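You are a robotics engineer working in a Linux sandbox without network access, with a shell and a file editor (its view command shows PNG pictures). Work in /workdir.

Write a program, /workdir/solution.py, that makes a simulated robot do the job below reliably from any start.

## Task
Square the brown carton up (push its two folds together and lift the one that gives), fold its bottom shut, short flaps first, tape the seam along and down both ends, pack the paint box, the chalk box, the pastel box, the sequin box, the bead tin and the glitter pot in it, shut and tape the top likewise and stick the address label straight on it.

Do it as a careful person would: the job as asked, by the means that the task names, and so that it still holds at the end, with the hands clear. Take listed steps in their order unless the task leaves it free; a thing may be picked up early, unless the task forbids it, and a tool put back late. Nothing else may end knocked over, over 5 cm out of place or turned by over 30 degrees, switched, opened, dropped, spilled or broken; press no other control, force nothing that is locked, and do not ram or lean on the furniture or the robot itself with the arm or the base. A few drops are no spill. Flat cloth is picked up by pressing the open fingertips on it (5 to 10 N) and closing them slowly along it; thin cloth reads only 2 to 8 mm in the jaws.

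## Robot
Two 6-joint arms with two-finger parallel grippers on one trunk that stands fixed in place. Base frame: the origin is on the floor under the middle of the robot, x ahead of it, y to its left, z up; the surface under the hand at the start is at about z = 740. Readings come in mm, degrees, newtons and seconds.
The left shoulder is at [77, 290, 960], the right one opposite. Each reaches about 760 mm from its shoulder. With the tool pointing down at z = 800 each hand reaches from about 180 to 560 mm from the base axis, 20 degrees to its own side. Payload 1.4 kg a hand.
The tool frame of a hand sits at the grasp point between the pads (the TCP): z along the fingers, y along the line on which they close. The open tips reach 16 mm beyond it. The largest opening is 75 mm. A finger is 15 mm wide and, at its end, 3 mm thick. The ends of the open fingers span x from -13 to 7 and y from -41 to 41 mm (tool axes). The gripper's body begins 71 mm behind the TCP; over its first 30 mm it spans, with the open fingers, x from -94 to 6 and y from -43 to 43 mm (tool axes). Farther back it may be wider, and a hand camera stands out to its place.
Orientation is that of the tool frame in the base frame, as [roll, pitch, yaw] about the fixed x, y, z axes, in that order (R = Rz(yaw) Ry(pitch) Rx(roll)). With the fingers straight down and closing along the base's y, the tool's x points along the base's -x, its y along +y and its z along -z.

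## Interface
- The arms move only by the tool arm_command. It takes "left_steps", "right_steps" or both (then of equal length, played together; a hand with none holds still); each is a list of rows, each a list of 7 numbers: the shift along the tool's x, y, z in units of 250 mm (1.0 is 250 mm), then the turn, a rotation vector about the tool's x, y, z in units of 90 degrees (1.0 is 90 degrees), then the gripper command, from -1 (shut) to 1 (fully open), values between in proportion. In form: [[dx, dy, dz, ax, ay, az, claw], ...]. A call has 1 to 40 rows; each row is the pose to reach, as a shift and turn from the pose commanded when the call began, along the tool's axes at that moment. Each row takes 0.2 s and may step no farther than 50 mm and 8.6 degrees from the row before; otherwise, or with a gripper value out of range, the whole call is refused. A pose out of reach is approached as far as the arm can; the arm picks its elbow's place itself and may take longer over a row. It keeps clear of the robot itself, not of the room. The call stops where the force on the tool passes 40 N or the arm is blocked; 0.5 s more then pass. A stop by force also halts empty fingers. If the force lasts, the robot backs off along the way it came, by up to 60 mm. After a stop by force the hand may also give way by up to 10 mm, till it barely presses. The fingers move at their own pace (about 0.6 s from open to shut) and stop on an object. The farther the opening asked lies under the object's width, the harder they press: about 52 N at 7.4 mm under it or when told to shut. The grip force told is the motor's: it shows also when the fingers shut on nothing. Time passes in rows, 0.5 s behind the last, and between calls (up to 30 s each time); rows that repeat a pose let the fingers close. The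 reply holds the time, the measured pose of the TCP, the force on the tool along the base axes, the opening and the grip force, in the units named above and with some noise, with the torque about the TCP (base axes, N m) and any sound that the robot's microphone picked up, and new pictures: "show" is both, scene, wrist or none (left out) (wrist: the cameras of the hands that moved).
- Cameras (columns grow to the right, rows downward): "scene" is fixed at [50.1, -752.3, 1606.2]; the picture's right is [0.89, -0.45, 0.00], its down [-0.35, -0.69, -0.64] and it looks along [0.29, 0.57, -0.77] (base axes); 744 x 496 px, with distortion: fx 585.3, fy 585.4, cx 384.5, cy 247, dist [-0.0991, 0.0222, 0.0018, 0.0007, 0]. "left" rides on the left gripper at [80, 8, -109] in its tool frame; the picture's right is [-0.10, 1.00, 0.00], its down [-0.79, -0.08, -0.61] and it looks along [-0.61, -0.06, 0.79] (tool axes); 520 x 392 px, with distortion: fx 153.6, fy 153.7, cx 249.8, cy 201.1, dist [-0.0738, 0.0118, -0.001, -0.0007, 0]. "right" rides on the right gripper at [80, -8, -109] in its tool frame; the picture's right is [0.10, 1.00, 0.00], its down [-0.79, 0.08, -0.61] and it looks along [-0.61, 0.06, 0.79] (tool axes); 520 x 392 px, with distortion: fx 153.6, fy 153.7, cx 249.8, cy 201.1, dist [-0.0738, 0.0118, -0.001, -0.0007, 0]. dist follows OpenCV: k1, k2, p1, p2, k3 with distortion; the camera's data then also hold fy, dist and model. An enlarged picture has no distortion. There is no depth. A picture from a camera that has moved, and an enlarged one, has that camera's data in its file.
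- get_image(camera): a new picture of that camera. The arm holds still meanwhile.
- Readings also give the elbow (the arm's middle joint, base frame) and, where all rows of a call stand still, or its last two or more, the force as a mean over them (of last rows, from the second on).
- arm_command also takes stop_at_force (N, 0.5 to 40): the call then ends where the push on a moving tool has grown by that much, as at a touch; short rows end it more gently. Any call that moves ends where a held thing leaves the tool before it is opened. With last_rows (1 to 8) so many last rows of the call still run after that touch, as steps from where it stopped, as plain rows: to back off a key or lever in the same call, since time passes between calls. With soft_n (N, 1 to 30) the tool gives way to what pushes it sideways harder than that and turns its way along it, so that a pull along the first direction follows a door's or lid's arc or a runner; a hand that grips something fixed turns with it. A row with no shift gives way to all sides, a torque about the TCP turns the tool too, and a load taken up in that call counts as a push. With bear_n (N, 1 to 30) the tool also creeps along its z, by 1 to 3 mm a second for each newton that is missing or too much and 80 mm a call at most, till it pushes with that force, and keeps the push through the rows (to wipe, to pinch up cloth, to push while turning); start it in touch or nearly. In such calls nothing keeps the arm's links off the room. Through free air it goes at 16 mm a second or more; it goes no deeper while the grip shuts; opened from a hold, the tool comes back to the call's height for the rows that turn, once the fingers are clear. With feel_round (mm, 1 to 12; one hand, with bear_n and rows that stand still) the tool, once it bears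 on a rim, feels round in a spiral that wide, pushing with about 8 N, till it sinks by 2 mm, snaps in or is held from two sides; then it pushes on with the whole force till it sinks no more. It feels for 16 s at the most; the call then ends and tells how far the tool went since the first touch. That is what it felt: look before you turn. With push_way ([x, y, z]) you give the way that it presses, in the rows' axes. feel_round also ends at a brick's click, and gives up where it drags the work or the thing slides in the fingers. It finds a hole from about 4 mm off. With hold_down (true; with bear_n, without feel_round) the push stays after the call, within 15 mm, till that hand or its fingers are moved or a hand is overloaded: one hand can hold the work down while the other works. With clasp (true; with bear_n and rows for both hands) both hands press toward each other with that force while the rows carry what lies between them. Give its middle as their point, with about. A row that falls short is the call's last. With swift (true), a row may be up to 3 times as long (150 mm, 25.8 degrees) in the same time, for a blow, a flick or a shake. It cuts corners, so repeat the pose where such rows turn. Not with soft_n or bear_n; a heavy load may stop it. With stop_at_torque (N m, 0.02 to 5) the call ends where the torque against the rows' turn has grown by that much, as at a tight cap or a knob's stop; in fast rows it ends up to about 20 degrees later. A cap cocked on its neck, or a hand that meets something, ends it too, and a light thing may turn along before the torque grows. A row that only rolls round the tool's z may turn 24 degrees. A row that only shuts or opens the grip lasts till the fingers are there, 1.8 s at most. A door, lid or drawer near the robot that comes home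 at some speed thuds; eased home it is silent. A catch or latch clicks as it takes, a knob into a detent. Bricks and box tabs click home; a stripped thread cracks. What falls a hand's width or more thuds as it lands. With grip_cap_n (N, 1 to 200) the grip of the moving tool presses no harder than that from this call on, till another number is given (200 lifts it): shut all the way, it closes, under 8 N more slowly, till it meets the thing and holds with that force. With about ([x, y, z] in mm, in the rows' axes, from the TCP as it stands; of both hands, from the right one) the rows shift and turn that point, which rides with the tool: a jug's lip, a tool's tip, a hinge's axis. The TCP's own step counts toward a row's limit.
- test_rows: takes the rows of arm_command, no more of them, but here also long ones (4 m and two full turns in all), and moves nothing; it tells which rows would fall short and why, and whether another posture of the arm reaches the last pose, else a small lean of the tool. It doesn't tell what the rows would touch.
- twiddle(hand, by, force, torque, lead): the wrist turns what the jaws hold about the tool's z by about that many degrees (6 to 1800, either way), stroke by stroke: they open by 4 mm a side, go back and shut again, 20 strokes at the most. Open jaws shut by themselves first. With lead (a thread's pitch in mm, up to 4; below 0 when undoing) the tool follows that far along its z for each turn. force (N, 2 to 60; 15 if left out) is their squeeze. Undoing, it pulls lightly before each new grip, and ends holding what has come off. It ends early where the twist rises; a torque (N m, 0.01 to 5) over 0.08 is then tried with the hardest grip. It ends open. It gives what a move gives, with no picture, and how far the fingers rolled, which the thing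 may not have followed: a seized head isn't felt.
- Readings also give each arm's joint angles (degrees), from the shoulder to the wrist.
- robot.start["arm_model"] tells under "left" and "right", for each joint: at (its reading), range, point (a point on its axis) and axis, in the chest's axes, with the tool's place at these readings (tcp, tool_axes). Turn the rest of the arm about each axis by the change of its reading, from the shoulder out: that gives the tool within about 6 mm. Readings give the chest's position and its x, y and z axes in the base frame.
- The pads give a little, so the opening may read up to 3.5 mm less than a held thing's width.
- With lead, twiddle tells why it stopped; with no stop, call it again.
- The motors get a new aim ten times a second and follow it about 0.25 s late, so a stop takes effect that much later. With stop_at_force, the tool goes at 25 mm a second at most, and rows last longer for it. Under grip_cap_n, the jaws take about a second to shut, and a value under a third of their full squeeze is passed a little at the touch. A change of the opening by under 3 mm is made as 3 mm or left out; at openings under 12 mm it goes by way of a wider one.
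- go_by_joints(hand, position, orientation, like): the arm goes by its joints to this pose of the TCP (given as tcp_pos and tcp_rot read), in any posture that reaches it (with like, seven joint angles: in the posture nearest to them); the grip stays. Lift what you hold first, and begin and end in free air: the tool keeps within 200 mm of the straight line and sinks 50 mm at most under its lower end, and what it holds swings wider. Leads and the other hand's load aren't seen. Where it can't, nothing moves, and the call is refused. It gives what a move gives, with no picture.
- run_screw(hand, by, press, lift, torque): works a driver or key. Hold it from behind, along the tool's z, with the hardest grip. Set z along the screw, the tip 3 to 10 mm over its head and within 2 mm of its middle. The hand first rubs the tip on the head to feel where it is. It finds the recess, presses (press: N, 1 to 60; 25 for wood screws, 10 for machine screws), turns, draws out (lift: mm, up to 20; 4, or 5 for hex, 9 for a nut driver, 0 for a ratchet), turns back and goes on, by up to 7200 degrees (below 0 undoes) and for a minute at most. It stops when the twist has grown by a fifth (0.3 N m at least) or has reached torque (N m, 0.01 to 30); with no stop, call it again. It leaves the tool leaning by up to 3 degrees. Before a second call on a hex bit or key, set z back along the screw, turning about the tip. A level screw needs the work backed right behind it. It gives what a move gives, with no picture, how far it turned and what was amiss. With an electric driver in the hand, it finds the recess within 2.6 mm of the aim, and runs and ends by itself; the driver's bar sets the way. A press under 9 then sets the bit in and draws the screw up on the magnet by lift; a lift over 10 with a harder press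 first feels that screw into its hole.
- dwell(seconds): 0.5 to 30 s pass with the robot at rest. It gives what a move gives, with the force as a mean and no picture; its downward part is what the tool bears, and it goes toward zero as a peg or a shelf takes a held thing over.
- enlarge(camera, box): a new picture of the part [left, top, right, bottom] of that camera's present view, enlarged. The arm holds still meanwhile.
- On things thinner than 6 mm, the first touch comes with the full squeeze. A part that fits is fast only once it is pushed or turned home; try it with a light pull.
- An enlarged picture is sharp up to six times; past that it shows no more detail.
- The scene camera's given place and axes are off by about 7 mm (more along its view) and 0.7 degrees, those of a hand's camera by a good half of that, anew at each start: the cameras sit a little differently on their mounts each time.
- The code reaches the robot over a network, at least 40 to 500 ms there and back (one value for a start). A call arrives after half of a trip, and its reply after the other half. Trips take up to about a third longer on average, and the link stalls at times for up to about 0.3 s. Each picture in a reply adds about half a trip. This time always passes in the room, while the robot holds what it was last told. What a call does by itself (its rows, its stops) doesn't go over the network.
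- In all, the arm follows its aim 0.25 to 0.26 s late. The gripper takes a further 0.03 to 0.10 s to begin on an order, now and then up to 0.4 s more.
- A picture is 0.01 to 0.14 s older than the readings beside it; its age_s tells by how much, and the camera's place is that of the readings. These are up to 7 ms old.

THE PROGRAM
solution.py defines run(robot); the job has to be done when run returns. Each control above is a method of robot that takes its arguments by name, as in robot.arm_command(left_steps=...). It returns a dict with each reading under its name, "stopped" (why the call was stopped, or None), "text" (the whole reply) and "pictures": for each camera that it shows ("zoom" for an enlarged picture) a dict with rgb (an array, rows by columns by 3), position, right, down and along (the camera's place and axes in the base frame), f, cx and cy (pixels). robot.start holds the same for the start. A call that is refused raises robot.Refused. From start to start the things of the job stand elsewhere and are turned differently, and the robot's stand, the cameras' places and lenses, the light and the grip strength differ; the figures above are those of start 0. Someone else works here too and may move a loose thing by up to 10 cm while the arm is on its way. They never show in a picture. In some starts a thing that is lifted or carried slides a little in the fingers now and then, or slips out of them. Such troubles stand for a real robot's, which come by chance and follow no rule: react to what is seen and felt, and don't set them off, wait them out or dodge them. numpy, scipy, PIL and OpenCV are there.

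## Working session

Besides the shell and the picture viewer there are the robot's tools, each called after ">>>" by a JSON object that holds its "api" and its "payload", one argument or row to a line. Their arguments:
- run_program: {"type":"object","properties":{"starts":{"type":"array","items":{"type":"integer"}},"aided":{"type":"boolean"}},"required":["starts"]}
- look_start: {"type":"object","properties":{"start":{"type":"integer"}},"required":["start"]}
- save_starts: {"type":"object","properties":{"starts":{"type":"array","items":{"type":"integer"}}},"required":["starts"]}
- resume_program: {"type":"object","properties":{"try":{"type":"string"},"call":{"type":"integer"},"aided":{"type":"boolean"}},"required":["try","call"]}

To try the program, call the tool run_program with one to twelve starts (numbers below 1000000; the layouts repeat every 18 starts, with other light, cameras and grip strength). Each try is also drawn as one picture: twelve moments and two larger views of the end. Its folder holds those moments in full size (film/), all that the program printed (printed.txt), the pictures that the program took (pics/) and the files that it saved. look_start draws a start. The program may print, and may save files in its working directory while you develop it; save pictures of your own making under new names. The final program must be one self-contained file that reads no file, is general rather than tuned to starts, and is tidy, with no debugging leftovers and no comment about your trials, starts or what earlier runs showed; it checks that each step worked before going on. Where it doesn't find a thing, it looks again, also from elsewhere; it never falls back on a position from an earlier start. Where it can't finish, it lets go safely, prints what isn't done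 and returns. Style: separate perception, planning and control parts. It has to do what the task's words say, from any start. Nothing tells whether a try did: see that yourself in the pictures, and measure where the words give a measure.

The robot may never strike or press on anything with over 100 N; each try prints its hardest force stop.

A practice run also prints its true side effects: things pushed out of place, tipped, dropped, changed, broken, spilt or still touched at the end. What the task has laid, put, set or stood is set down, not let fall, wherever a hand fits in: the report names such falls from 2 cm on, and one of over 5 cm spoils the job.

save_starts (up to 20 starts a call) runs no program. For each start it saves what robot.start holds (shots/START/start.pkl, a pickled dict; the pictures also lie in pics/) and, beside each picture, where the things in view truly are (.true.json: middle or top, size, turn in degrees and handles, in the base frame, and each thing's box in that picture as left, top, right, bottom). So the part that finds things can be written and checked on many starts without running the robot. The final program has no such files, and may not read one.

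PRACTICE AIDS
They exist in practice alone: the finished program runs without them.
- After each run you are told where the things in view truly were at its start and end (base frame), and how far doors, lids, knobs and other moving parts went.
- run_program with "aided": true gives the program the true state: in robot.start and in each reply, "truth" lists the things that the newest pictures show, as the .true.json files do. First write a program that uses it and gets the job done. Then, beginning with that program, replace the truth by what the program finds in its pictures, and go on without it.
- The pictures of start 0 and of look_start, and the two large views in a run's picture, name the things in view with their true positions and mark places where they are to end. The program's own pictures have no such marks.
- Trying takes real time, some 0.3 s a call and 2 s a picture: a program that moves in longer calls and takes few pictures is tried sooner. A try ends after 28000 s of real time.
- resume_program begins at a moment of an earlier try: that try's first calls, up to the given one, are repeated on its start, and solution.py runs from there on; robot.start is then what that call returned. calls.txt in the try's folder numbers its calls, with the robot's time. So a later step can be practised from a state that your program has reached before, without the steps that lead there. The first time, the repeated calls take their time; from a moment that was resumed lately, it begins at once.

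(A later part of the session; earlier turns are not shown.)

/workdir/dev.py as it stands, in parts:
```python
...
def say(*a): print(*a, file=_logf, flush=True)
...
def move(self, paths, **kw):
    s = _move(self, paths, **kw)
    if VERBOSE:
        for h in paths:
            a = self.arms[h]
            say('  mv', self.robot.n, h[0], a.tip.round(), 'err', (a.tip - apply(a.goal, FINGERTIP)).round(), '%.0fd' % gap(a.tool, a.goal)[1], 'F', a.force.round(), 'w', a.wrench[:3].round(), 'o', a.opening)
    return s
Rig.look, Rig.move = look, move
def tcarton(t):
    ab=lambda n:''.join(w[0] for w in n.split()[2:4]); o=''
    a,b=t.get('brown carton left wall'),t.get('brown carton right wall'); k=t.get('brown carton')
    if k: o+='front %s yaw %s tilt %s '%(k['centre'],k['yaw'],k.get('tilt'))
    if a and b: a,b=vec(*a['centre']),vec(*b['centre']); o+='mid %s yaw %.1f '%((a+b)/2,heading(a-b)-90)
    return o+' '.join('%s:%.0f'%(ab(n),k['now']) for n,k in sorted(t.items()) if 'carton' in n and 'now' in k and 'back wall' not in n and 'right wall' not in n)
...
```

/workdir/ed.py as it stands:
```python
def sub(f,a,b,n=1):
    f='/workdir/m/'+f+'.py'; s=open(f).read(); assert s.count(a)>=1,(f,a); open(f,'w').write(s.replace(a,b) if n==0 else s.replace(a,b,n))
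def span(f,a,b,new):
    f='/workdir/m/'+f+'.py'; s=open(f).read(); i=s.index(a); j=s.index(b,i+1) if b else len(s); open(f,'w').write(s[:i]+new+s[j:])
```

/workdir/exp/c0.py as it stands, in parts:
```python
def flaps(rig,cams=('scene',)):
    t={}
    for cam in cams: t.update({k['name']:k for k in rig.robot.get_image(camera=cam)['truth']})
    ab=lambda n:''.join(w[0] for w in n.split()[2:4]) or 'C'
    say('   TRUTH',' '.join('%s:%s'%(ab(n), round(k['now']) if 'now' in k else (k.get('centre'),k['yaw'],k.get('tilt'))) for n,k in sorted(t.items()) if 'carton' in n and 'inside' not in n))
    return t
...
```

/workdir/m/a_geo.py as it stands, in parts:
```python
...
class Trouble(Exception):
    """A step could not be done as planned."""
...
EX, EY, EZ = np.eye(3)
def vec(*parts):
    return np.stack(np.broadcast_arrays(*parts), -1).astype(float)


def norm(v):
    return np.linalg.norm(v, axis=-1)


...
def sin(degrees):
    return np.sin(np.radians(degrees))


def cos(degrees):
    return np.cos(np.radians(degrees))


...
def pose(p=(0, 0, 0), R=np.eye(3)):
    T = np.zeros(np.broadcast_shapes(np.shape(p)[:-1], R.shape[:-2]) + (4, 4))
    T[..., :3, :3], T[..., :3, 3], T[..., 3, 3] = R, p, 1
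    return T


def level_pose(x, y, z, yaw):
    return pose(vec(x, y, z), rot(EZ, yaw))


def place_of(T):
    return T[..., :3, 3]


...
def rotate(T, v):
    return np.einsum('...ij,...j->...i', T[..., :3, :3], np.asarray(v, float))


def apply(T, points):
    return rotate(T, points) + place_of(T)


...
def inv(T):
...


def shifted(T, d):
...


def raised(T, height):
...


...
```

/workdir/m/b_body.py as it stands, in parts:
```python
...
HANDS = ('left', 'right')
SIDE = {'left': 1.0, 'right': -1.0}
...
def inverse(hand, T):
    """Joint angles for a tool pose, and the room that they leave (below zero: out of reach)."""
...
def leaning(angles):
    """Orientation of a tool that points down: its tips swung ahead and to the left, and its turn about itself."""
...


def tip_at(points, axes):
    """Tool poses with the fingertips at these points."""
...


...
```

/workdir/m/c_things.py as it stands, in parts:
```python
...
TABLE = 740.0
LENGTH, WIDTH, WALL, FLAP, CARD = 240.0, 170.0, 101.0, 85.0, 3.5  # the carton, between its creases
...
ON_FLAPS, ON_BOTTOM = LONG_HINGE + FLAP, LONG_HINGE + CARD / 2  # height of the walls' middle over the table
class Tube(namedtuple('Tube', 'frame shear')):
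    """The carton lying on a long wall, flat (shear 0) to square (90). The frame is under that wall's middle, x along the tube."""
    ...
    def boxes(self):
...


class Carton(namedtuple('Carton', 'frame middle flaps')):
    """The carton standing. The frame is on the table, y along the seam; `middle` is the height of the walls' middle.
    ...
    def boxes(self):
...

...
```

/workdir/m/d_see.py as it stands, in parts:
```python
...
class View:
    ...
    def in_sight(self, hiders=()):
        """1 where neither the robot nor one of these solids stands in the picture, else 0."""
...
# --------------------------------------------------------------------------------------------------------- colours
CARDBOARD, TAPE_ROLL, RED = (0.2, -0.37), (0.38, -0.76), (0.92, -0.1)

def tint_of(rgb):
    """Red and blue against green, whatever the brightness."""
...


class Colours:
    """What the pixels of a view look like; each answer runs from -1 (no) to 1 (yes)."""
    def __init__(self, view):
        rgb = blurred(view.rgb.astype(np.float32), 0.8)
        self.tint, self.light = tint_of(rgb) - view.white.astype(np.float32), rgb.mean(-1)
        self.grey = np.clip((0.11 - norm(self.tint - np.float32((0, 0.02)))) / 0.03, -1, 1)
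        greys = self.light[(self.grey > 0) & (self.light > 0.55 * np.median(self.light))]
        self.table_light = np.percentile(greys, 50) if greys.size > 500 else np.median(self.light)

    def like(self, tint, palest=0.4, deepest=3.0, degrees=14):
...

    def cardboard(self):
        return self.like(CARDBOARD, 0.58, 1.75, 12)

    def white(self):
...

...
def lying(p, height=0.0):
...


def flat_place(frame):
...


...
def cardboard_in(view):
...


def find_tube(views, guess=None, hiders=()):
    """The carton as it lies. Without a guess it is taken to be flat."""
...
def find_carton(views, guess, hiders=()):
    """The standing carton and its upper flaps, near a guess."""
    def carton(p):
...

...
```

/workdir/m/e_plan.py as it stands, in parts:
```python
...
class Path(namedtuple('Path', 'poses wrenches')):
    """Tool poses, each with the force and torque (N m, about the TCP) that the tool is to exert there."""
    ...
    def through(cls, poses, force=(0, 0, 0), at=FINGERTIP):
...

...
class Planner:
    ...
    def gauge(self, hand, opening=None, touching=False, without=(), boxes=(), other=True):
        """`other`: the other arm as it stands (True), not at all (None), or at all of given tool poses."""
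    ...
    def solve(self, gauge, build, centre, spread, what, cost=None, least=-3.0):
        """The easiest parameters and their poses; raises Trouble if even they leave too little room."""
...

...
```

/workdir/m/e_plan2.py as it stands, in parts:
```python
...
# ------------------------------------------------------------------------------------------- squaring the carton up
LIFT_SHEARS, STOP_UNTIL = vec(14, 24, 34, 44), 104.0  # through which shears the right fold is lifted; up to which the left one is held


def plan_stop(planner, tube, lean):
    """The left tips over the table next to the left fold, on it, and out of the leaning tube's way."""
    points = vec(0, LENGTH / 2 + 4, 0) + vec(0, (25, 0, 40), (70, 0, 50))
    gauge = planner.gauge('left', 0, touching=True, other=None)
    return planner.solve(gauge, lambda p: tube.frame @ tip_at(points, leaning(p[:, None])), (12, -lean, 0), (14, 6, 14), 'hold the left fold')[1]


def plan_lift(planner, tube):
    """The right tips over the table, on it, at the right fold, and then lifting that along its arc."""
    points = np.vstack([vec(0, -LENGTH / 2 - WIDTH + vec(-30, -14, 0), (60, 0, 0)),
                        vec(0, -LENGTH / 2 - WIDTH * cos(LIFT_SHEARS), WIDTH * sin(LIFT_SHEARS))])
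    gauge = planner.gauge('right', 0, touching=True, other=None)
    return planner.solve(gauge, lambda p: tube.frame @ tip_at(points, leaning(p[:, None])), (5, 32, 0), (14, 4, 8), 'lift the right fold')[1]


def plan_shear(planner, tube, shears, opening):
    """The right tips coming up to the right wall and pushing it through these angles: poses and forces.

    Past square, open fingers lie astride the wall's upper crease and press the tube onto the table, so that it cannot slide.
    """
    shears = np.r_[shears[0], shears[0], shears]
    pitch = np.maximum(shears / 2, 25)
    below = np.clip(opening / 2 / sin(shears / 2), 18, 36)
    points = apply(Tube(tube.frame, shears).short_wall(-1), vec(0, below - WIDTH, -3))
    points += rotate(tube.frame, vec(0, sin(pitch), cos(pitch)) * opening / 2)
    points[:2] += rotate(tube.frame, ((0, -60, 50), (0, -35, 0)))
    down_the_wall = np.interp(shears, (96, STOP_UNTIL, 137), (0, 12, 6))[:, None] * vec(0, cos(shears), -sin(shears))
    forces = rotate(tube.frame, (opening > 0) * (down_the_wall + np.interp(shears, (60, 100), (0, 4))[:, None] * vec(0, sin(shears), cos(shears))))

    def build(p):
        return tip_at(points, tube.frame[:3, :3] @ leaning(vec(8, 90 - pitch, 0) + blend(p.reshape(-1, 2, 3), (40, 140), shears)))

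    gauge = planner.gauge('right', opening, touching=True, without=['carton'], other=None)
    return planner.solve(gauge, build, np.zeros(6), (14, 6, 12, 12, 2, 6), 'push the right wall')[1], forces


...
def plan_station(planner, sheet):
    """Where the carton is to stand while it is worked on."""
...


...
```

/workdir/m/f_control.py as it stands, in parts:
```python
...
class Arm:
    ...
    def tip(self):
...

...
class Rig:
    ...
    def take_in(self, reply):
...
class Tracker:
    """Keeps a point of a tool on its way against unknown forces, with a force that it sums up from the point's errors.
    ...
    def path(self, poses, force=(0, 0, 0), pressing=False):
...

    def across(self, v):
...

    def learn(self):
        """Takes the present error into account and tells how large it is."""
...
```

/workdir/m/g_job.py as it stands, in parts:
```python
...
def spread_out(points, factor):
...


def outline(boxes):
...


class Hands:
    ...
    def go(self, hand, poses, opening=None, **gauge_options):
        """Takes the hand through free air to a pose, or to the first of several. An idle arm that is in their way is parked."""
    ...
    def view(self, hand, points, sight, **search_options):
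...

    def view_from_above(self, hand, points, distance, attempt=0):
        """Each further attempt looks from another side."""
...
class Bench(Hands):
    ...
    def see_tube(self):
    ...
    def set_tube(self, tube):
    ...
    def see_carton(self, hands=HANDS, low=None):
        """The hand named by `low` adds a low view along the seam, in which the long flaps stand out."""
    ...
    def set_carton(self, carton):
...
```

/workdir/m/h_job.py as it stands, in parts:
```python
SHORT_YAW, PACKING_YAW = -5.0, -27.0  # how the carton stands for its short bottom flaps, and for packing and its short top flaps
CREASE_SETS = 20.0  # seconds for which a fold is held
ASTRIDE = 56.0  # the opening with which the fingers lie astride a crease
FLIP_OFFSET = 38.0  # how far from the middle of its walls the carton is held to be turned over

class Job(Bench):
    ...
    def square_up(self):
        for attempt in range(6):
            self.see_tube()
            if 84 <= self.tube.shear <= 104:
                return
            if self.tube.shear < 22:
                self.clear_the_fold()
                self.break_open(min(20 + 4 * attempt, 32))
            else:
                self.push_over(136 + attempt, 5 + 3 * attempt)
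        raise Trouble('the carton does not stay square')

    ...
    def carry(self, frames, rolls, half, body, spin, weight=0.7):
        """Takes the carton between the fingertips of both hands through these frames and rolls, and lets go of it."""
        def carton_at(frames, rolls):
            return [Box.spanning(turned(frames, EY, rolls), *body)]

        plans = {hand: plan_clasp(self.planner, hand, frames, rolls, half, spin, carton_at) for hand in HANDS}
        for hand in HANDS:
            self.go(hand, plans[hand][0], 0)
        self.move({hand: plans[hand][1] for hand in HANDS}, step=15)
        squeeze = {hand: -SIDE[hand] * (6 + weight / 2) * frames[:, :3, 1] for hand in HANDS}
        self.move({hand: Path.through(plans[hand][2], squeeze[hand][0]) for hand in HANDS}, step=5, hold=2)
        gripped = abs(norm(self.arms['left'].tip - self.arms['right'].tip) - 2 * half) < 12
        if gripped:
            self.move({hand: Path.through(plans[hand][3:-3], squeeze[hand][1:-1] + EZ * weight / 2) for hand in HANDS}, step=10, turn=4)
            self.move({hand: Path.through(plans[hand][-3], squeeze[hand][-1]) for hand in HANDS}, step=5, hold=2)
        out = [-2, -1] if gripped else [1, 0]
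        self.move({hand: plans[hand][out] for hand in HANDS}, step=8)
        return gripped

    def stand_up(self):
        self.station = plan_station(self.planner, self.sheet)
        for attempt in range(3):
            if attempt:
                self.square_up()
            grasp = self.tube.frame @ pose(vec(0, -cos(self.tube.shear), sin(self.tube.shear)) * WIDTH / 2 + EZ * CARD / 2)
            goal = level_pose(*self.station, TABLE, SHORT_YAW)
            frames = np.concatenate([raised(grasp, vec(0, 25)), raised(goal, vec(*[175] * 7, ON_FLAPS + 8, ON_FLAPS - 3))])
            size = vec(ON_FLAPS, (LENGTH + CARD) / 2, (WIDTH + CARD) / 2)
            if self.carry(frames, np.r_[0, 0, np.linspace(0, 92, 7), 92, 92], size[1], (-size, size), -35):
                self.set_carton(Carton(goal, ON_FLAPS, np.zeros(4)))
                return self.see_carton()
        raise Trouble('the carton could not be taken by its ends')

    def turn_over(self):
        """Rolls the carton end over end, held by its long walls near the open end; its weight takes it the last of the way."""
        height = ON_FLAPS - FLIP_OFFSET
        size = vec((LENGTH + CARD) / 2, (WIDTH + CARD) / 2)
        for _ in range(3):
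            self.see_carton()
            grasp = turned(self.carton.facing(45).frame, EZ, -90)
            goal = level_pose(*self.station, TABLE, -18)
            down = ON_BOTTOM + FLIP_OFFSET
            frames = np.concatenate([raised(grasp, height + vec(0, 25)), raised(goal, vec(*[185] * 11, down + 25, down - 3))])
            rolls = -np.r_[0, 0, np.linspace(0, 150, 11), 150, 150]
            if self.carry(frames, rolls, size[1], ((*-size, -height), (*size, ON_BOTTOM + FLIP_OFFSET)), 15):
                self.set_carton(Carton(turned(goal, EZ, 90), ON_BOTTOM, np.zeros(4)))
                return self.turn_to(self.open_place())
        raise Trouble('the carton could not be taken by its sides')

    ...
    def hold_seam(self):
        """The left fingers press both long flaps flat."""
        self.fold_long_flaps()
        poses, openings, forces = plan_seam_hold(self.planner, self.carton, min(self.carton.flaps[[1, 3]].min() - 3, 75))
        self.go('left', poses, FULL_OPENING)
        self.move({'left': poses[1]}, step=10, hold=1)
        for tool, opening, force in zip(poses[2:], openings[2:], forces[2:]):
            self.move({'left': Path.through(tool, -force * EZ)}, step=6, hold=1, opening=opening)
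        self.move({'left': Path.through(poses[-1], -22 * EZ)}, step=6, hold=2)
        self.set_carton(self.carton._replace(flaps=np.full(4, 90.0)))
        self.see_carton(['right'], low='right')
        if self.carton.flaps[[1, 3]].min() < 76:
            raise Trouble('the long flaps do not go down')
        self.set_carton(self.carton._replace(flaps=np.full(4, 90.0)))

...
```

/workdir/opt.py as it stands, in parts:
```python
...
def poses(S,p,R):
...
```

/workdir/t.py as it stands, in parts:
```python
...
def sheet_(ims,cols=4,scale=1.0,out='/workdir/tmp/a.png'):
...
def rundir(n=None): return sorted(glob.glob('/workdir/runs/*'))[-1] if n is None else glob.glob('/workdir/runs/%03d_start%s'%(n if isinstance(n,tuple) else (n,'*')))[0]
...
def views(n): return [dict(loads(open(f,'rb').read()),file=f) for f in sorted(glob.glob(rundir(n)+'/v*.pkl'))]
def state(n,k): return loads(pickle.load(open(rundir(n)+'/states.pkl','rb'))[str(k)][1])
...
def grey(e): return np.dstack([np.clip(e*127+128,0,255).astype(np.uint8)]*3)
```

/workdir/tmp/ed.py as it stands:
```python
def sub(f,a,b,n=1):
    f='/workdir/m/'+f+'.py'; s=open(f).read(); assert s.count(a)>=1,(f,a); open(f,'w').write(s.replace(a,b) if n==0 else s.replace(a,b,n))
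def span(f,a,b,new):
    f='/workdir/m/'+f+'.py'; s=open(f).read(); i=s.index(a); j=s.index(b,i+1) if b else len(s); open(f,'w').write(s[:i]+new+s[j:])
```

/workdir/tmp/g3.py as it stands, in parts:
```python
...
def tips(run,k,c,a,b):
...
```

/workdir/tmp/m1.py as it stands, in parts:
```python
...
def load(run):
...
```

```bash
cd /workdir; ./py - <<'E'
from t import *
exec(open('tmp/g3.py').read().split('if __name')[0])
tips((67,3),2,level_pose(390.7,71.2,TABLE,8.9),62,70)
print(); tips((67,1),3,level_pose(387.2,-98.2,TABLE,-3.2),113,119)
print(); tips((67,2),3,level_pose(392.6,42.7,TABLE,-14.2),131,137)
E
```

```text
62 155.3 l [ -7. 130.  -2.] F [-3.  1.  7.] hp [-55.  64.] r [  -3. -307.   -5.] F [-3.  0.  3.] hp [79. 64.]
63 158.4 l [ -9. 131.  -4.] F [ 0.  2. 20.] hp [-55.  65.] r [  -0. -305.   -4.] F [ 0. -1.  1.] hp [78. 63.]
64 161.2 l [ -9. 131.  -4.] F [-1.  2. 20.] hp [-55.  65.] r [  -4. -282.   -2.] F [ 3. -4. -2.] hp [80. 61.]
65 163.8 l [ -9. 131.  -4.] F [-1.  3. 21.] hp [-55.  65.] r [  -0. -279.   35.] F [-0. -7. -1.] hp [78. 63.]
66 167.1 l [-10. 127.  -3.] F [ 0. 12. 21.] hp [-56.  64.] r [  -1. -274.   38.] F [ -0. -19.   1.] hp [79. 62.]
67 169.3 l [ -9. 129.  -3.] F [-1.  8. 22.] hp [-55.  64.] r [  -1. -274.   57.] F [  1. -14.   0.] hp [78. 64.]
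68 171.5 l [ -9. 130.  -4.] F [-2.  4. 20.] hp [-55.  65.] r [  -0. -271.   79.] F [-1. -9.  0.] hp [77. 66.]
69 173.8 l [ -9. 131.  -4.] F [-1.  3. 21.] hp [-55.  65.] r [   5. -266.  103.] F [  2. -10.   0.] hp [72. 69.]
70 176.8 l [ -7. 140.  -1.] F [-2.  3.  6.] hp [-66.  59.] r [   9. -207.  128.] F [ 1. -2.  1.] hp [80. 31.]

113 273.5 l [  1. 153.  87.] F [-3. -1.  2.] hp [-80.  13.] r [   2. -143.   88.] F [ 0. -1.  1.] hp [78. 14.]
114 276.1 l [ -0. 126.  90.] F [-2.  7.  2.] hp [-80.  13.] r [  -2. -116.   90.] F [ 1. -7. -1.] hp [78. 12.]
115 284.4 l [ 43. 103. 145.] F [-4.  6.  3.] hp [-86.  13.] r [  36. -141.  145.] F [ 2. -9. -2.] hp [71. 13.]
116 286.0 l [ 44. 103. 133.] F [-1.  7.  0.] hp [-86.  13.] r [  36. -141.  134.] F [ 1. -8. -0.] hp [69. 13.]
117 289.4 l [ 43. 152. 190.] F [ 0. -0. -1.] hp [-86.  14.] r [  32. -189.  191.] F [ 1. -3. -2.] hp [69. 13.]
118 294.3 l [-62.  91. 352.] F [-0. -0. -0.] hp [-50.  56.] r [  32. -190.  191.] F [-1. -0. -1.] hp [69. 13.]

131 350.8 l [ -1. 186. 144.] F [ 0. -0. -0.] hp [-69.  13.] r [-61. -94. 318.] F [ 0. -0. -1.] hp [58. 63.]
132 356.2 l [ -1. 187. 144.] F [ 0. -1.  0.] hp [-69.  13.] r [  21. -152.  173.] F [ 2. -1.  6.] hp [79.  9.]
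133 357.2 l [ -1. 187. 144.] F [-0.  0. -0.] hp [-69.  13.] r [  21. -152.  173.] F [ 2. -2.  7.] hp [79.  9.]
134 358.7 l [ -1. 187. 144.] F [-0. -0. -1.] hp [-69.  13.] r [  21. -152.  173.] F [ 2. -2.  8.] hp [79.  9.]
135 360.4 l [  1. 165.  87.] F [-2. -2.  2.] hp [-68.  14.] r [  20. -110.  172.] F [-4.  1. 25.] hp [83. -1.]
136 363.3 l [ -3. 135.  86.] F [ 0.  5. -2.] hp [-69.  12.] r [ 22. -81. 172.] F [-1. -1. 17.] hp [82. -1.]
137 372.3 l [ 31.  25. 179.] F [1. 1. 0.] hp [-70.  13.] r [  68. -194.  185.] F [ 3. -1.  1.] hp [86. 11.]
```

```bash
cd /workdir; ./py - <<'E'
from t import *
for run,yaw in (((67,1),-3.7),((67,2),-16.4),((67,3),8.9)):
    job=state(run,2)[0]; L=pickle.load(open(rundir(run)+'/log.pkl','rb')); F=inv(level_pose(0,0,0,yaw)); k=0
    for n,name,kw,r in L:
        if n>58 and 'left_tcp_pos' in r and r['left_wrist_force'][2]>17 and k<1:
            job.rig.take_in(r); k+=1
            for h,A in job.arms.items():
                c=rotate(F@A.tool,np.array([(x,y,16) for x in(-8,7) for y in (-3,3)],float)); c[:,2]-=c[:,2].min(); c[:,1]*=-SIDE[h]; c[:,1]-=c[:,1].max()
                print(run,n,h,'(lead,height)',[tuple(v) for v in c[:,1:].round(1).tolist()])
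E
sed -n '/^def leaning/,/^$/p' m/b_body.py; grep -n "^FINGERTIP\|^TIP_BALLS" m/*.py; ls runs/067_start1/film | head -14 | tr '\n' ' '; sed -n '/^def plan_clasp/,/^def plan_turn/p' m/e_plan2.py | tail -8
```

```text
(67, 1) 82 left (lead,height) [(0.0, 2.6), (-5.4, 0.0), (-2.1, 5.2), (-7.4, 2.5)]
(67, 1) 82 right (lead,height) [(-5.2, 5.6), (0.0, 7.8), (-8.0, 0.0), (-2.7, 2.2)]
(67, 2) 63 left (lead,height) [(0.0, 5.7), (-5.3, 2.9), (-0.2, 2.7), (-5.6, 0.0)]
(67, 2) 63 right (lead,height) [(-5.2, 0.8), (-0.1, 4.0), (-5.1, 0.0), (0.0, 3.2)]
(67, 3) 63 left (lead,height) [(0.0, 6.5), (-5.5, 4.8), (-2.4, 1.7), (-8.0, 0.0)]
(67, 3) 63 right (lead,height) [(-5.4, 1.7), (0.0, 4.3), (-5.8, 0.0), (-0.4, 2.6)]
def leaning(angles):
    """Orientation of a tool that points down: its tips swung ahead and to the left, and its turn about itself."""
    angles = np.asarray(angles, float)
    return rot(EY, -angles[..., 0]) @ rot(EX, angles[..., 1]) @ rot(EZ, angles[..., 2]) @ tool_axes((0, 90, 0))

m/b_body.py:11:FINGERTIP = vec(0, 0, 16)
m/b_body.py:111:TIP_BALLS, CAMERA_BALLS, FOREARM_BALLS, UPPER_ARM_BALLS = 4, 3, 5, 4
00_0s.png 01_24s.png 02_47s.png 03_73s.png 04_106s.png 05_139s.png 06_175s.png 07_209s.png 08_273s.png 09_341s.png 10_402s.png 11_487s.png         return tip_at(points, tool_axes(nominal + blend(p.reshape(-1, 3, 3), (0, 75, 150), angles)))

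    gauge = planner.gauge(hand, 0, touching=True, without=['carton'], boxes=carton.wall_boxes() + others + [carton.flap_box(k, angles)], other=None)
    poses = planner.solve(gauge, build, np.zeros(9), (16, 9, 25) * 3, 'fold a flap')[1]
    return poses, -flaps[:, :3, 1] * (crease_torque(angles) / radii)[:, None]


def plan_turn(planner, carton, goal, hands=HANDS, sides=(1, 3)):
```

```bash
cd /workdir; sed -n '/    def route/,$p' m/e_plan.py; ./py - <<'E'
from t import *
V=[v for v in views((67,1)) if v['tag']=='3'][:2]
sheet_([v['view'].rgb for v in V]+[cv2.imread('runs/067_start1/film/08_273s.png')[:,:,::-1]],3,0.7)
E
```

```text
    def route(self, hand, goal, gauge=None):
        """Tool poses that lead from where the hand is to `goal`, straight in the joints or by way of two postures; or None."""
        gauge = gauge or self.gauge(hand)
        ends = np.stack([self.arms[hand].goal, goal])
        q_ends, rooms = inverse(hand, ends)
        free_ends, random = gauge(q_ends), np.random.default_rng(1)
        share = np.linspace(0, 1, 11)[1:, None]
        for attempt in range(10):
            if attempt == 0:
                vias = between_postures(q_ends, vec(1, 2)[None] / 3)
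            else:
                back = ends @ pose(-EZ * random.uniform(0, 30 * attempt, (50, 2, 1)))
                moved = shifted(back, random.normal(0, 12 * attempt, (50, 2, 3)) + EZ * random.uniform(0, 60 + 30 * attempt, (50, 2, 1)))
                vias = inverse(hand, moved)[0]
                vias += (vias[:, ::-1] - vias) * random.uniform(0, 0.6, (50, 2, 6)) * (random.random((50, 2, 1)) < 0.5)
                vias = np.clip(vias, JOINT_RANGE[:, 0] + 8, JOINT_RANGE[:, 1] - 8)
            stops = np.concatenate([np.broadcast_to(q_ends[0], vias[:, :1].shape), vias, np.broadcast_to(q_ends[1], vias[:, :1].shape)], 1)
            q = (stops[:, :-1, None] + share * np.diff(stops, axis=1)[:, :, None]).reshape(len(stops), -1, 6)
            distances, angles = gap(forward(hand, q)[..., None, :, :], ends)
            needed = np.minimum(14, (free_ends - 1.5 + 0.12 * (distances + angles)).min(-1))
            good = np.all((gauge(q) >= needed) & (joint_room(q) >= min(self.ROOM, *rooms) - 1), -1)
            if good.any():
                lengths = np.abs(np.diff(stops, axis=1) * (2, 2, 2, 1, 1, 0.5)).max(-1).sum(-1)
                return forward(hand, paced(hand, stops[np.argmin(np.where(good, lengths, np.inf))]))
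        return None

    def way_out(self, hand):
        """The freest of some short straight ways from where the hand is."""
        tool = self.arms[hand].tool
        level = vec(cos(np.arange(0, 360, 60)), sin(np.arange(0, 360, 60)), 0)
        directions = unit(np.vstack([EZ, -tool[:3, 2], EZ - tool[:3, 2], level + EZ, level + 0.2 * EZ]))
        ways = shifted(tool, directions[:, None] * vec(15, 35, 70)[:, None])
        q, room = inverse(hand, ways)
        free = np.minimum(self.gauge(hand)(q), 25) + 3 * np.minimum(room, 0)
        return ways[np.argmax(free.sum(-1) + 10 * directions[:, 2])]


def covered(rays, centres, radii):
    """Which of the rays from the origin meet a ball before their end."""
    along = unit(rays) @ np.swapaxes(centres, -1, -2)
    inside = (centres * centres).sum(-1)[..., None, :] - along ** 2 < radii ** 2
    return np.any(inside & (along > 0) & (along < norm(rays)[..., None]), -1)


def between_postures(q, share):
    return q[0] + share[..., None] * (q[1] - q[0])


def paced(hand, stops, step=32.0, turn=6.5):
    """Postures along the straight lines between these, a row apart."""
    q = np.concatenate([between_postures(stops[k:k + 2], np.linspace(0, 1, 30)) for k in range(len(stops) - 1)])
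    poses = forward(hand, q)
    distances, angles = gap(poses[:-1], poses[1:])
    rows = np.r_[0, np.cumsum(np.maximum(distances / step, angles / turn) + 1e-6)]
    marks = np.linspace(0, rows[-1], int(rows[-1]) + 2)[1:]
    return np.stack([np.interp(marks, rows, joint) for joint in q.T], -1)
```

View /workdir/tmp/a.png

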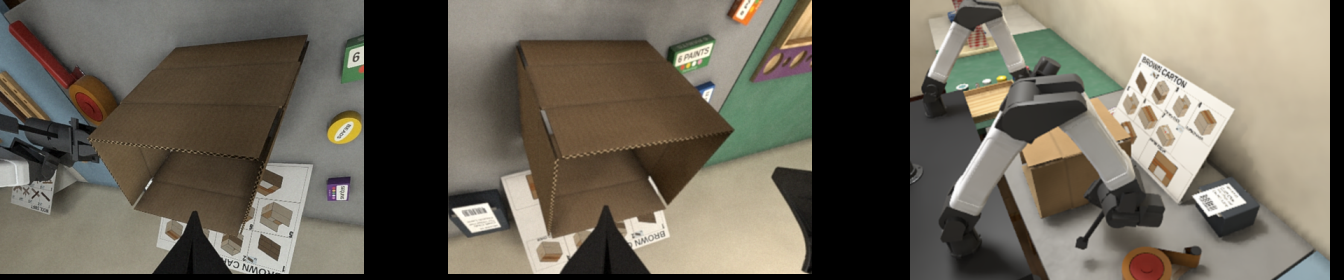

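```bash
cd /workdir; ./py - <<'E'
from t import *
V=[v['view'] for v in views((67,1)) if v['tag']=='3'][:2]
sheet_([grey(cardboard_in(v)) for v in V],2,0.6)
for v in V:
    c=Colours(v); print(v.white,[ (c.tint[y,x].round(2).tolist(),int(c.light[y,x])) for x,y in ((260,120),(260,180),(200,250),(300,270),(400,150))])
np.set_printoptions(precision=2)
for r in ((67,1),(67,2),(67,3),(66,0),64):
  for h in HANDS:
    o=[]
    for v in [v for v in views(r) if v['view'].hand==h and v['tag'] in ('2','3','8','9')][:3]:
        w=v['view']; c=Colours(w); m=(c.like(CARDBOARD,0.45,3,22)>0)&(w.in_sight()>0); t=c.tint[m]; a=np.degrees(np.arctan2(-t[:,1],t[:,0]))
        o.append('%s %s'%(np.percentile(norm(t)/norm(vec(*CARDBOARD)),(10,50,90)).round(1),np.percentile(a,(10,50,90)).round()))
    print(r,h[0],*o)
E
```

```text
[ 0. -0.] [([0.15000000596046448, -0.25], 65), ([0.1899999976158142, -0.23000000417232513], 66), ([0.17000000178813934, -0.27000001072883606], 72), ([0.1599999964237213, -0.20000000298023224], 67), ([0.18000000715255737, -0.23999999463558197], 61)]
[ 0.  -0.1] [([0.18000000715255737, -0.23000000417232513], 77), ([0.18000000715255737, -0.2199999988079071], 86), ([0.1599999964237213, -0.2199999988079071], 68), ([0.07000000029802322, -0.07000000029802322], 76), ([-0.36000001430511475, -0.17000000178813934], 111)]
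(67, 1) l [0.6 0.8 0.9] [50. 57. 60.] [0.6 0.8 0.9] [50. 57. 60.] [0.7 0.8 0.9] [52. 58. 61.]
(67, 1) r [0.6 0.8 1. ] [47. 57. 60.] [0.7 0.8 1.9] [53. 58. 62.] [0.7 0.8 1.3] [55. 58. 60.]
(67, 2) l [0.7 0.8 0.8] [50. 56. 58.] [0.6 0.8 0.8] [50. 56. 58.] [0.6 0.8 0.8] [52. 56. 58.]
(67, 2) r [0.7 0.8 1.6] [53. 56. 60.] [0.7 0.7 0.8] [53. 56. 58.] [0.7 0.8 0.8] [52. 56. 58.]
(67, 3) l [0.6 0.8 0.8] [45. 56. 59.] [0.7 0.8 0.8] [44. 56. 59.] [0.6 0.8 0.9] [44. 56. 59.]
(67, 3) r [0.7 0.8 1.1] [47. 56. 59.] [0.7 0.8 1.1] [54. 57. 59.] [0.7 0.8 0.9] [51. 57. 59.]
(66, 0) l
(66, 0) r
64 l [0.6 0.8 0.9] [48. 56. 59.] [0.7 0.8 1.1] [48. 57. 59.] [0.8 1.  1.9] [49. 58. 62.]
64 r [0.6 0.8 1. ] [54. 57. 59.] [0.6 0.8 1. ] [51. 56. 61.] [0.6 0.8 1. ] [54. 56. 61.]
```

View /workdir/tmp/a.png

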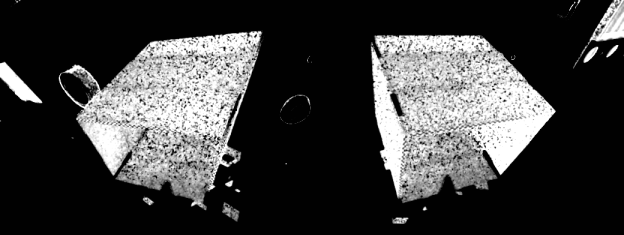

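```bash
cd /workdir; ./py - <<'E'
from t import *
exec(open('tmp/g3.py').read().split('if __name')[0])
tips((67,2),2,level_pose(389.3,6.5,TABLE,-17.5),82,85)
print(); tips((67,2),2,level_pose(412.1,73,TABLE,-13.8),117,118)
print(); tips((67,1),2,level_pose(400.2,-76.8,TABLE,-4.2),101,106)
for n,name,kw,r in pickle.load(open(rundir((67,2))+'/log.pkl','rb')):
    if n in (82,83,84,85): print(n,name,[(k,len(v)) for k,v in kw.items() if 'steps' in k],r['right_opening'],r['right_grasp_force'])
E
```

```text
82 217.3 l [ -2. 164.  46.] F [-2. -1. -0.] hp [-64.  42.] r [ -1. -69. 150.] F [-0. -1. 12.] hp [85. 52.]
83 220.8 l [-209.  335.  317.] F [2. 0. 2.] hp [32. 70.] r [ -1. -69. 150.] F [-1. -1. 12.] hp [85. 52.]
84 223.1 l [-209.  335.  318.] F [-0. -0.  1.] hp [32. 70.] r [ -1. -35. 147.] F [-1. -1. -0.] hp [83. 54.]
85 225.6 l [-142.  355.  329.] F [-1. -1. -0.] hp [30. 70.] r [ -1. -36. 147.] F [ 0. -1.  1.] hp [83. 54.]

117 317.9 l [-191.  276.  315.] F [ 3. -0.  2.] hp [25. 71.] r [ -1. -72. 150.] F [ 1. -0. 11.] hp [80. 52.]
118 320.9 l [-191.  276.  314.] F [ 0.  0. -0.] hp [25. 71.] r [ -8. -47. 116.] F [-0.  1.  0.] hp [79. 62.]

101 227.3 l [ -1. 164.  46.] F [-2.  1. -1.] hp [-107.   50.] r [ -5. -69. 152.] F [-0. -2. 12.] hp [74. 53.]
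102 231.0 l [-145.  458.  320.] F [2. 2. 2.] hp [19. 70.] r [ -5. -68. 152.] F [-0. -1. 12.] hp [74. 53.]
103 235.2 l [-145.  458.  320.] F [1. 1. 1.] hp [19. 70.] r [-12. -13. 113.] F [-3. -6. 11.] hp [74. 70.]
104 243.8 l [-145.  458.  320.] F [1. 0. 1.] hp [19. 70.] r [-12. -13. 113.] F [-2. -5. 11.] hp [74. 70.]
105 248.4 l [-145.  458.  320.] F [0. 0. 0.] hp [19. 70.] r [ -2. -84. 154.] F [ 5. -0.  0.] hp [73. 48.]
106 250.8 l [-145.  458.  320.] F [0. 1. 2.] hp [19. 70.] r [  -2. -170.  201.] F [-1.  1. -1.] hp [72. 49.]
82 arm_command [('left_steps', 5)] 57.2 8.3
83 arm_command [('left_steps', 13)] 57.2 7.8
84 arm_command [('right_steps', 18)] 56.2 0.7
85 arm_command [('left_steps', 8)] 56.2 0.1
```

```bash
cd /workdir; ./py - <<'E'
from ed import *
sub('d_see','(0.2, -0.37), (0.38','(0.185, -0.28), (0.38')
sub('d_see','self.like(CARDBOARD, 0.58, 1.75, 12)','self.like(CARDBOARD, 0.55, 2.1, 15)')
sub('d_see','''        self.tint, self.light = tint_of(rgb) - view.white.astype(np.float32), rgb.mean(-1)
''','''        self.tint, self.light = cv2.medianBlur(tint_of(rgb), 3) - view.white.astype(np.float32), rgb.mean(-1)
''')
sub('h_job','''ASTRIDE = 56.0  # the opening with which the fingers lie astride a crease
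''','')
sub('h_job','ASTRIDE','FULL_OPENING',0)
sub('e_plan2','sin(shears / 2), 18, 36)','sin(shears / 2), 18, 48)')
sub('e_plan','''            needed = np.minimum(14, (free_ends - 1.5 + 0.12 * (distances + angles)).min(-1))
''','''            wanted = 32 - 2 * attempt
            needed = np.minimum(wanted, (free_ends - 1.5 + wanted / 130 * (distances + angles)).min(-1))
''')
span('e_plan2','def plan_stop(','def plan_lift(','''def plan_stop(planner, tube, lean):
    """The left tips over the table next to the left fold, on it, and out of the leaning tube's way.

    The flat tube gives only if the tips meet it between its two layers, so their foremost corner is to be at that height.
    """
    points = vec(0, LENGTH / 2 + 4, 0) + vec(0, (25, 0, 40), (70, 0, 50))

    def cost(poses):
        corners = rotate(inv(tube.frame) @ poses[:, :1], TIP_CORNERS)
        foremost = np.exp(-corners[..., 1])
        return 3 * np.abs((foremost * corners[..., 2]).sum(-1) / foremost.sum(-1) - corners[..., 2].min(-1) - 2.6) * (tube.shear < FLAT)

    def build(p):
        return tube.frame @ tip_at(points, leaning(p[:, None]))

    return planner.solve(planner.gauge('left', 0, touching=True, other=None), build, (8, -lean, 0), (14, 6, 18), 'hold the left fold', cost)[1]


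''')
sub('e_plan2','LIFT_SHEARS, STOP_UNTIL =','FLAT = 22.0  # the shear under which the tube has to be opened from its folds\nLIFT_SHEARS, STOP_UNTIL =')
sub('h_job','self.tube.shear < 22','self.tube.shear < FLAT')
sub('b_body','FINGERTIP = vec(0, 0, 16)\n','FINGERTIP = vec(0, 0, 16)\nTIP_CORNERS = vec((-8, -8, 7, 7), (-3, 3, -3, 3), 0)  # of the shut fingers\' end\n')
span('h_job','    def stand_up(self):','    def turn_over(self):','''    def stand_up(self):
        for _ in range(3):
            if self.carton is None:
                self.square_up()
                self.station = plan_station(self.planner, self.sheet)
                grasp = self.tube.frame @ pose(vec(0, -cos(self.tube.shear), sin(self.tube.shear)) * WIDTH / 2 + EZ * CARD / 2)
                goal = level_pose(*self.station, TABLE, SHORT_YAW)
                frames = np.concatenate([raised(grasp, vec(0, 25)), raised(goal, vec(*[175] * 7, ON_FLAPS + 8, ON_FLAPS - 3))])
                size = vec(ON_FLAPS, (LENGTH + CARD) / 2, (WIDTH + CARD) / 2)
                if not self.carry(frames, np.r_[0, 0, np.linspace(0, 92, 7), 92, 92], size[1], (-size, size), -35):
                    continue
                self.set_carton(Carton(goal, ON_FLAPS, np.zeros(4)))
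            if self.stands():
                return
            self.set_tube(Tube(self.carton.frame, 90))
            self.carton = None
        raise Trouble('the carton could not be stood up')

    def stands(self):
        """Whether the carton looks more like standing, with its flaps up, than like lying."""
        views = [self.view_from_above(hand, spread_out(outline(self.carton.boxes()), 1.3), 420) for hand in HANDS]
        found, fallen = find_carton(views, self.carton), find_tube(views, Tube(self.carton.frame, 90))
        if found.agreement < 0.45 or (found.value.flaps.max() > 35 and fallen.agreement > found.agreement - 0.05):
            return False
        self.set_carton(found.value)
        return True

''')
sub('h_job',"""        gripped = abs(norm(self.arms['left'].tip - self.arms['right'].tip) - 2 * half) < 12
""","""        across = apply(inv(frames[0]), self.arms['left'].tip) - apply(inv(frames[0]), self.arms['right'].tip)
        gripped = np.all(np.abs(across - 2 * half * EY) < (25, 12, 25))
""")
E
./py - <<'E'
from t import *
for r,tag in (((67,1),'3'),((66,2),'3')):
  V=[v['view'] for v in views(r) if v['tag']==tag][:2]; c=Carton(level_pose(425,-120 if r[1]==1 else -50,TABLE,-5),ON_FLAPS,np.zeros(4))
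  f=find_carton(V,c); print(flat_place(f.value.frame),f.value.flaps,f[1:],find_tube(V,Tube(c.frame,90))[1:])
V=[v['view'] for v in views((67,1)) if v['tag']=='4'][:2]; f=find_carton(V,c);print(flat_place(f.value.frame),f.value.flaps,f[1:],find_tube(V,Tube(c.frame,90))[1:])
for s in (1,2,3):
  job=state((67,s),2)[0]; P=plan_stop(job.planner,job.tube,30); c=rotate(inv(job.tube.frame)@P[1],TIP_CORNERS); c[:,2]-=c[:,2].min(); c[:,1]-=c[:,1].min(); print(c[:,1:].T.ravel(), inverse('left',P)[1].min())
E
./mk; sed -i 's/^def tcarton(t):/def tcarton(t):/; s/o+=.front %s yaw %s tilt %s .%(k\[.centre.\],k\[.yaw.\],k.get(.tilt.))/o+="T%s "%k.get("tilt")/' dev.py; grep -n 'T%s' dev.py | head -2
```

```text
[ 419.8 -116.    -4.9] [0. 0. 0. 0.] (0.8987905383110046, 0.9515524611662329) (0.9103114604949951, 0.9767611999658744)
[421.5 -49.1  -6.7] [0. 0. 0. 0.] (0.9065952301025391, 0.9590798934876952) (0.9132287502288818, 0.9764133552493713)
[ 404.4 -103.6    1.6] [45.3 95.4 58.8 36. ] (0.8677153587341309, 0.9719303512254731) (0.9332163333892822, 0.9746414197087777)
[0.  5.3 3.4 8.7 2.6 0.  3.9 1.3] 25.67822545540406
[0.5 5.9 0.  5.4 2.7 0.1 2.6 0. ] 33.63779237279226
[0.4 6.1 0.  5.7 3.6 1.6 2.  0. ] 51.51249159620106
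23:49:34
57:    if k: o+="T%s "%k.get("tilt")
```

```bash
cd /workdir; ./py - <<'E'
from ed import *
span('h_job','    def stands(self):','    def turn_over(self):','')
sub('h_job','''            if self.stands():
                return
''','''            self.see_carton()
            if self.carton.flaps.max() < 35:
                return
''')
E
./mk
```

```text
23:49:46
```

>>> {"api": "run_program", "payload": {
  "starts": [2,3],
  "aided": true
}}

```text
start 2: the program ran to its end; ended at 671 s after 255 calls; force stops 0; side effects: none; picture: runs/068_start2/film.png
truly, at the start (base frame, mm): brown carton middle [382.0, -3.0, 742.0], turned -107.0 degrees; paint box middle [491.0, 204.0, 754.0], turned 76.0 degrees; brown carton inside top [339.0, 10.0, 828.0], turned -107.0 degrees; chalk box middle [339.0, 202.0, 751.0], turned -43.0 degrees; pastel box middle [363.0, 325.0, 750.0], turned -98.0 degrees; sequin box middle [547.0, 358.0, 752.0], turned -8.0 degrees; bead tin middle [655.0, 336.0, 752.0], turned -130.0 degrees; glitter pot middle [263.0, 344.0, 756.0], turned 101.0 degrees; address label middle [668.0, -367.0, 815.0], turned -80.0 degrees; brown carton front bottom flap middle [292.0, 24.0, 742.0], turned to 0.0 degrees (shut 90.0, open 0.0); brown carton left bottom flap middle [306.0, 57.0, 749.0], turned to 0.0 degrees (shut 90.0, open 0.0); brown carton back bottom flap middle [243.0, -139.0, 752.0], turned to 0.0 degrees (shut 90.0, open 0.0); brown carton left wall middle [392.0, 31.0, 749.0], turned to 2.0 degrees (shut 90.0, open 0.0); brown carton back wall middle [333.0, -166.0, 752.0], turned to 178.0 degrees (shut 90.0, open 0.0); brown carton right bottom flap middle [237.0, -174.0, 745.0], turned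 to -0.0 degrees (shut 90.0, open 0.0); brown carton right wall middle [323.0, -200.0, 745.0], turned to 2.0 degrees (shut 90.0, open 0.0)
truly, at the end (base frame, mm): brown carton middle [292.0, 10.0, 876.0], turned -79.0 degrees; paint box middle [491.0, 204.0, 754.0], turned 76.0 degrees; brown carton inside top [377.0, 27.0, 921.0], turned -79.0 degrees; chalk box middle [340.0, 213.0, 751.0], turned -35.0 degrees; pastel box middle [363.0, 325.0, 750.0], turned -98.0 degrees; sequin box middle [547.0, 358.0, 752.0], turned -8.0 degrees; bead tin middle [655.0, 336.0, 752.0], turned -130.0 degrees; glitter pot middle [263.0, 344.0, 756.0], turned 101.0 degrees; address label middle [668.0, -367.0, 815.0], turned -80.0 degrees; brown carton front bottom flap middle [292.0, 10.0, 970.0], turned to 0.4 degrees (shut 90.0, open 0.0); brown carton back bottom flap middle [455.0, 37.0, 970.0], turned to 10.4 degrees (shut 90.0, open 0.0); brown carton left bottom flap middle [361.0, 101.0, 922.0], turned to 91.4 degrees (shut 90.0, open 0.0); brown carton right bottom flap middle [394.0, -53.0, 922.0], turned to 91.9 degrees (shut 90.0, open 0.0); brown carton right wall middle [401.0, -95.0, 876.0], turned to 88.2 degrees (shut 90.0, open 0.0); brown carton left wall middle [354.0, 144.0, 876.0], turned to 88.2 degrees (shut 90.0, open 0.0); brown carton back wall middle [463.0, 39.0, 876.0], turned to 91.8 degrees (shut 90.0, open 0.0)
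truly, parts that move: brown carton front bottom flap turns from 90 (shut) to 0 (open) degrees: 0 at the start, -3.2 to 7.1 on the way, 0.4 at the end; brown carton left bottom flap turns from 90 (shut) to 0 (open) degrees: 0 at the start, 0 to 150.8 on the way, 91.4 at the end; brown carton back bottom flap turns from 90 (shut) to 0 (open) degrees: 0 at the start, 0 to 31 on the way, 10.4 at the end; brown carton left wall turns from 90 (shut) to 0 (open) degrees: 2 at the start, 2 to 100.8 on the way, 88.2 at the end; brown carton back wall turns from 90 (shut) to 0 (open) degrees: 178 at the start, 45 to 178 on the way, 91.8 at the end; brown carton right bottom flap turns from 90 (shut) to 0 (open) degrees: -0 at the start, -0 to 151.9 on the way, 91.9 at the end; brown carton right wall turns from 90 (shut) to 0 (open) degrees: 2 at the start, 2 to 135 on the way, 88.2 at the end; brown carton back top flap turns from 90 (shut) to 0 (open) degrees: 0 at the start, 0 to 1.4 on the way, 1.4 at the end
Trying to fold the long bottom flaps: a flap does not give way
Trying to fold the long bottom flaps: the fingers missed the flap
Trying to fold the long bottom flaps: the carton was not found
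Trying to fold the long bottom flaps: the carton was not found

start 3: the program ran to its end; ended at 791 s after 304 calls; force stops 1, the hardest at 42 N; side effects: none; picture: runs/068_start3/film.png
truly, at the start (base frame, mm): paint box middle [536.0, 273.0, 754.0], turned 88.0 degrees; brown carton inside top [348.0, 63.0, 828.0], turned -82.0 degrees; chalk box middle [374.0, 247.0, 751.0], turned -2.0 degrees; pastel box middle [426.0, 363.0, 750.0], turned -40.0 degrees; sequin box middle [384.0, 454.0, 752.0], turned -22.0 degrees; bead tin middle [543.0, 376.0, 752.0], turned -118.0 degrees; glitter pot middle [692.0, 393.0, 756.0], turned -40.0 degrees; address label middle [711.0, -349.0, 815.0], turned -59.0 degrees; brown carton back bottom flap middle [323.0, -112.0, 752.0], turned to 0.0 degrees (shut 90.0, open 0.0); brown carton front bottom flap middle [299.0, 56.0, 742.0], turned to 0.0 degrees (shut 90.0, open 0.0); brown carton left bottom flap middle [298.0, 91.0, 749.0], turned to 0.0 degrees (shut 90.0, open 0.0); brown carton right bottom flap middle [332.0, -147.0, 745.0], turned to -0.0 degrees (shut 90.0, open 0.0); brown carton back wall middle [416.0, -99.0, 752.0], turned to 178.0 degrees (shut 90.0, open 0.0); brown carton left wall middle [387.0, 104.0, 749.0], turned to 2.0 degrees (shut 90.0, open 0.0); brown carton back top flap middle [509.0, -86.0, 752.0], turned to 0.0 degrees (shut 90.0, open 0.0); brown carton front top flap middle [485.0, 82.0, 742.0], turned to 0.0 degrees (shut 90.0, open 0.0)
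truly, at the end (base frame, mm): paint box middle [536.0, 281.0, 754.0], turned 86.0 degrees; brown carton inside top [267.0, 212.0, 829.0], turned -95.0 degrees; chalk box middle [335.0, 385.0, 751.0], turned 15.0 degrees; pastel box middle [420.0, 385.0, 750.0], turned -54.0 degrees; sequin box middle [384.0, 454.0, 752.0], turned -22.0 degrees; bead tin middle [543.0, 376.0, 752.0], turned -118.0 degrees; glitter pot middle [692.0, 393.0, 756.0], turned -40.0 degrees; address label middle [711.0, -349.0, 815.0], turned -59.0 degrees; brown carton right wall middle [296.0, 5.0, 757.0], turned to 10.5 degrees (shut 90.0, open 0.0); brown carton left wall middle [315.0, 245.0, 761.0], turned to 10.5 degrees (shut 90.0, open 0.0); brown carton back wall middle [299.0, 42.0, 777.0], turned to 169.5 degrees (shut 90.0, open 0.0); brown carton back top flap middle [392.0, 34.0, 777.0], turned to -0.3 degrees (shut 90.0, open 0.0); brown carton left top flap middle [404.0, 238.0, 762.0], turned to -0.9 degrees (shut 90.0, open 0.0); brown carton left bottom flap middle [225.0, 252.0, 761.0], turned to 0.9 degrees (shut 90.0, open 0.0); brown carton right bottom flap middle [206.0, 12.0, 758.0], turned to 0.5 degrees (shut 90.0, open 0.0); brown carton back bottom flap middle [205.0, 49.0, 777.0], turned to -0.7 degrees (shut 90.0, open 0.0)
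truly, parts that move: brown carton back bottom flap turns from 90 (shut) to 0 (open) degrees: 0 at the start, -0.7 to 0.6 on the way, -0.7 at the end; brown carton front bottom flap turns from 90 (shut) to 0 (open) degrees: 0 at the start, -0.8 to 3.1 on the way, -0.8 at the end; brown carton left bottom flap turns from 90 (shut) to 0 (open) degrees: 0 at the start, -2 to 1.6 on the way, 0.9 at the end; brown carton right bottom flap turns from 90 (shut) to 0 (open) degrees: -0 at the start, -0.2 to 1.4 on the way, 0.5 at the end; brown carton back wall turns from 90 (shut) to 0 (open) degrees: 178 at the start, 120.1 to 178 on the way, 169.5 at the end; brown carton left wall turns from 90 (shut) to 0 (open) degrees: 2 at the start, 2 to 59.9 on the way, 10.5 at the end; brown carton back top flap turns from 90 (shut) to 0 (open) degrees: 0 at the start, -1.6 to 0.6 on the way, -0.3 at the end; brown carton front top flap turns from 90 (shut) to 0 (open) degrees: 0 at the start, -0.2 to 4.5 on the way, 0.9 at the end
Trying to square the carton up: a move was stopped: stopped in row 22 (right hand): the arm was blocked; the commanded pose is now the measured one
Trying to square the carton up: a move was stopped: stopped in row 22 (right hand): the arm was blocked (hand on something outside); the commanded pose is now the measured one
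Trying to square the carton up: a move was stopped: stopped in row 17 (left hand): the force on the tool passed its limit at 42 N (the readings are from after the stop); the commanded pose is now the measured one
Trying to square the carton up: a move was stopped: out of reach
```

```bash
cd /workdir; cat > exp/open.py <<'E'
def experiment(job):
    R=job.rig.robot; right=job.arms['right']; left=job.arms['left']
    def tr():
        t={}
        for c in ('right','left'): t.update({k['name']:k for k in R.get_image(camera=c).get('truth') or []})
        F=inv(job.tube.frame); o=''
        for n,s in (('brown carton right wall','rw'),('brown carton left wall','lw'),('brown carton','f')):
            k=t.get(n)
            if k: o+=' %s %s %s'%(s,apply(F,vec(*k['centre']))[1:].round(),k.get('now',''))
        return o
    for ll,rl,z,lift in CONFIGS:
        job.see_tube()
        if job.tube.shear>9: say('opened'); break
        F=job.tube.frame; across=F[:3,1]; say('CONFIG',ll,rl,z,lift)
        stop=plan_stop(job.planner,job.tube,ll)
        pts=vec(0,-290+vec(-30,-14,0),(60,0,0)); g=job.planner.gauge('right',0,touching=True,other=None)
        P=job.planner.solve(g,lambda p:F@tip_at(pts,leaning(p[:,None])),(5,rl,0),(8,1,4),'x')[1]
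        job.go('left',stop[0],0); job.go('right',P[0],0)
        job.move({'left': raised(stop[1], 12), 'right': raised(P[1], 12)}, step=12)
        job.move({'left': Path.through(stop[1], -5 * EZ), 'right': Path.through(P[1], -4 * EZ)}, step=5, hold=2)
        z0=right.tip[2]; P=raised(P,z0-TABLE)
        job.move({'left': Path.through(stop[1], -20 * EZ - 2 * across)}, step=5, hold=1)
        tk=Tracker(right)
        for _ in range(3): job.move({'right':tk.path(raised(P[1],z),np.zeros(3))},step=4,hold=1); tk.learn()
        base=shifted(raised(P[2],z),tk.shift*EZ)
        job.move({'right':Path.through(base,3*across)},step=3,hold=2)
        base=shifted(base,across*(across@place_of(right.tool-base))); y0=across@right.tip
        for f,up in ((3,0),(8,0),(13,0),(13,lift),(19,lift),(25,lift),(30,lift)):
            job.move({'left': Path.through(stop[1], -22 * EZ - max(f - 8, f / 2) * across),'right':Path.through(raised(base,up),f*across)},step=3,hold=2)
            say('  ',R.n,f,up,'L',apply(inv(F),left.tip)[1:].round(),'R',(apply(inv(F),right.tip)-EZ*(z0-TABLE))[1:].round(),'F',rotate(inv(F),right.force)[1:].round(),tr())
            if across@right.tip-y0>22: break
        job.move({'left':Path.through(stop[1],-10*EZ),'right':shifted(raised(base,10),-25*across)},step=5)
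        job.move({'left':stop[0],'right':P[0]},step=10)
CONFIGS=[(30,14,4,15),(14,14,4,15),(30,32,6,15),(14,0,3,15),(40,22,4,15)]
E
R=68.3:2 U=2 ./mk exp/open.py
```

```text
resume 068_start3 56
00:01:15
```

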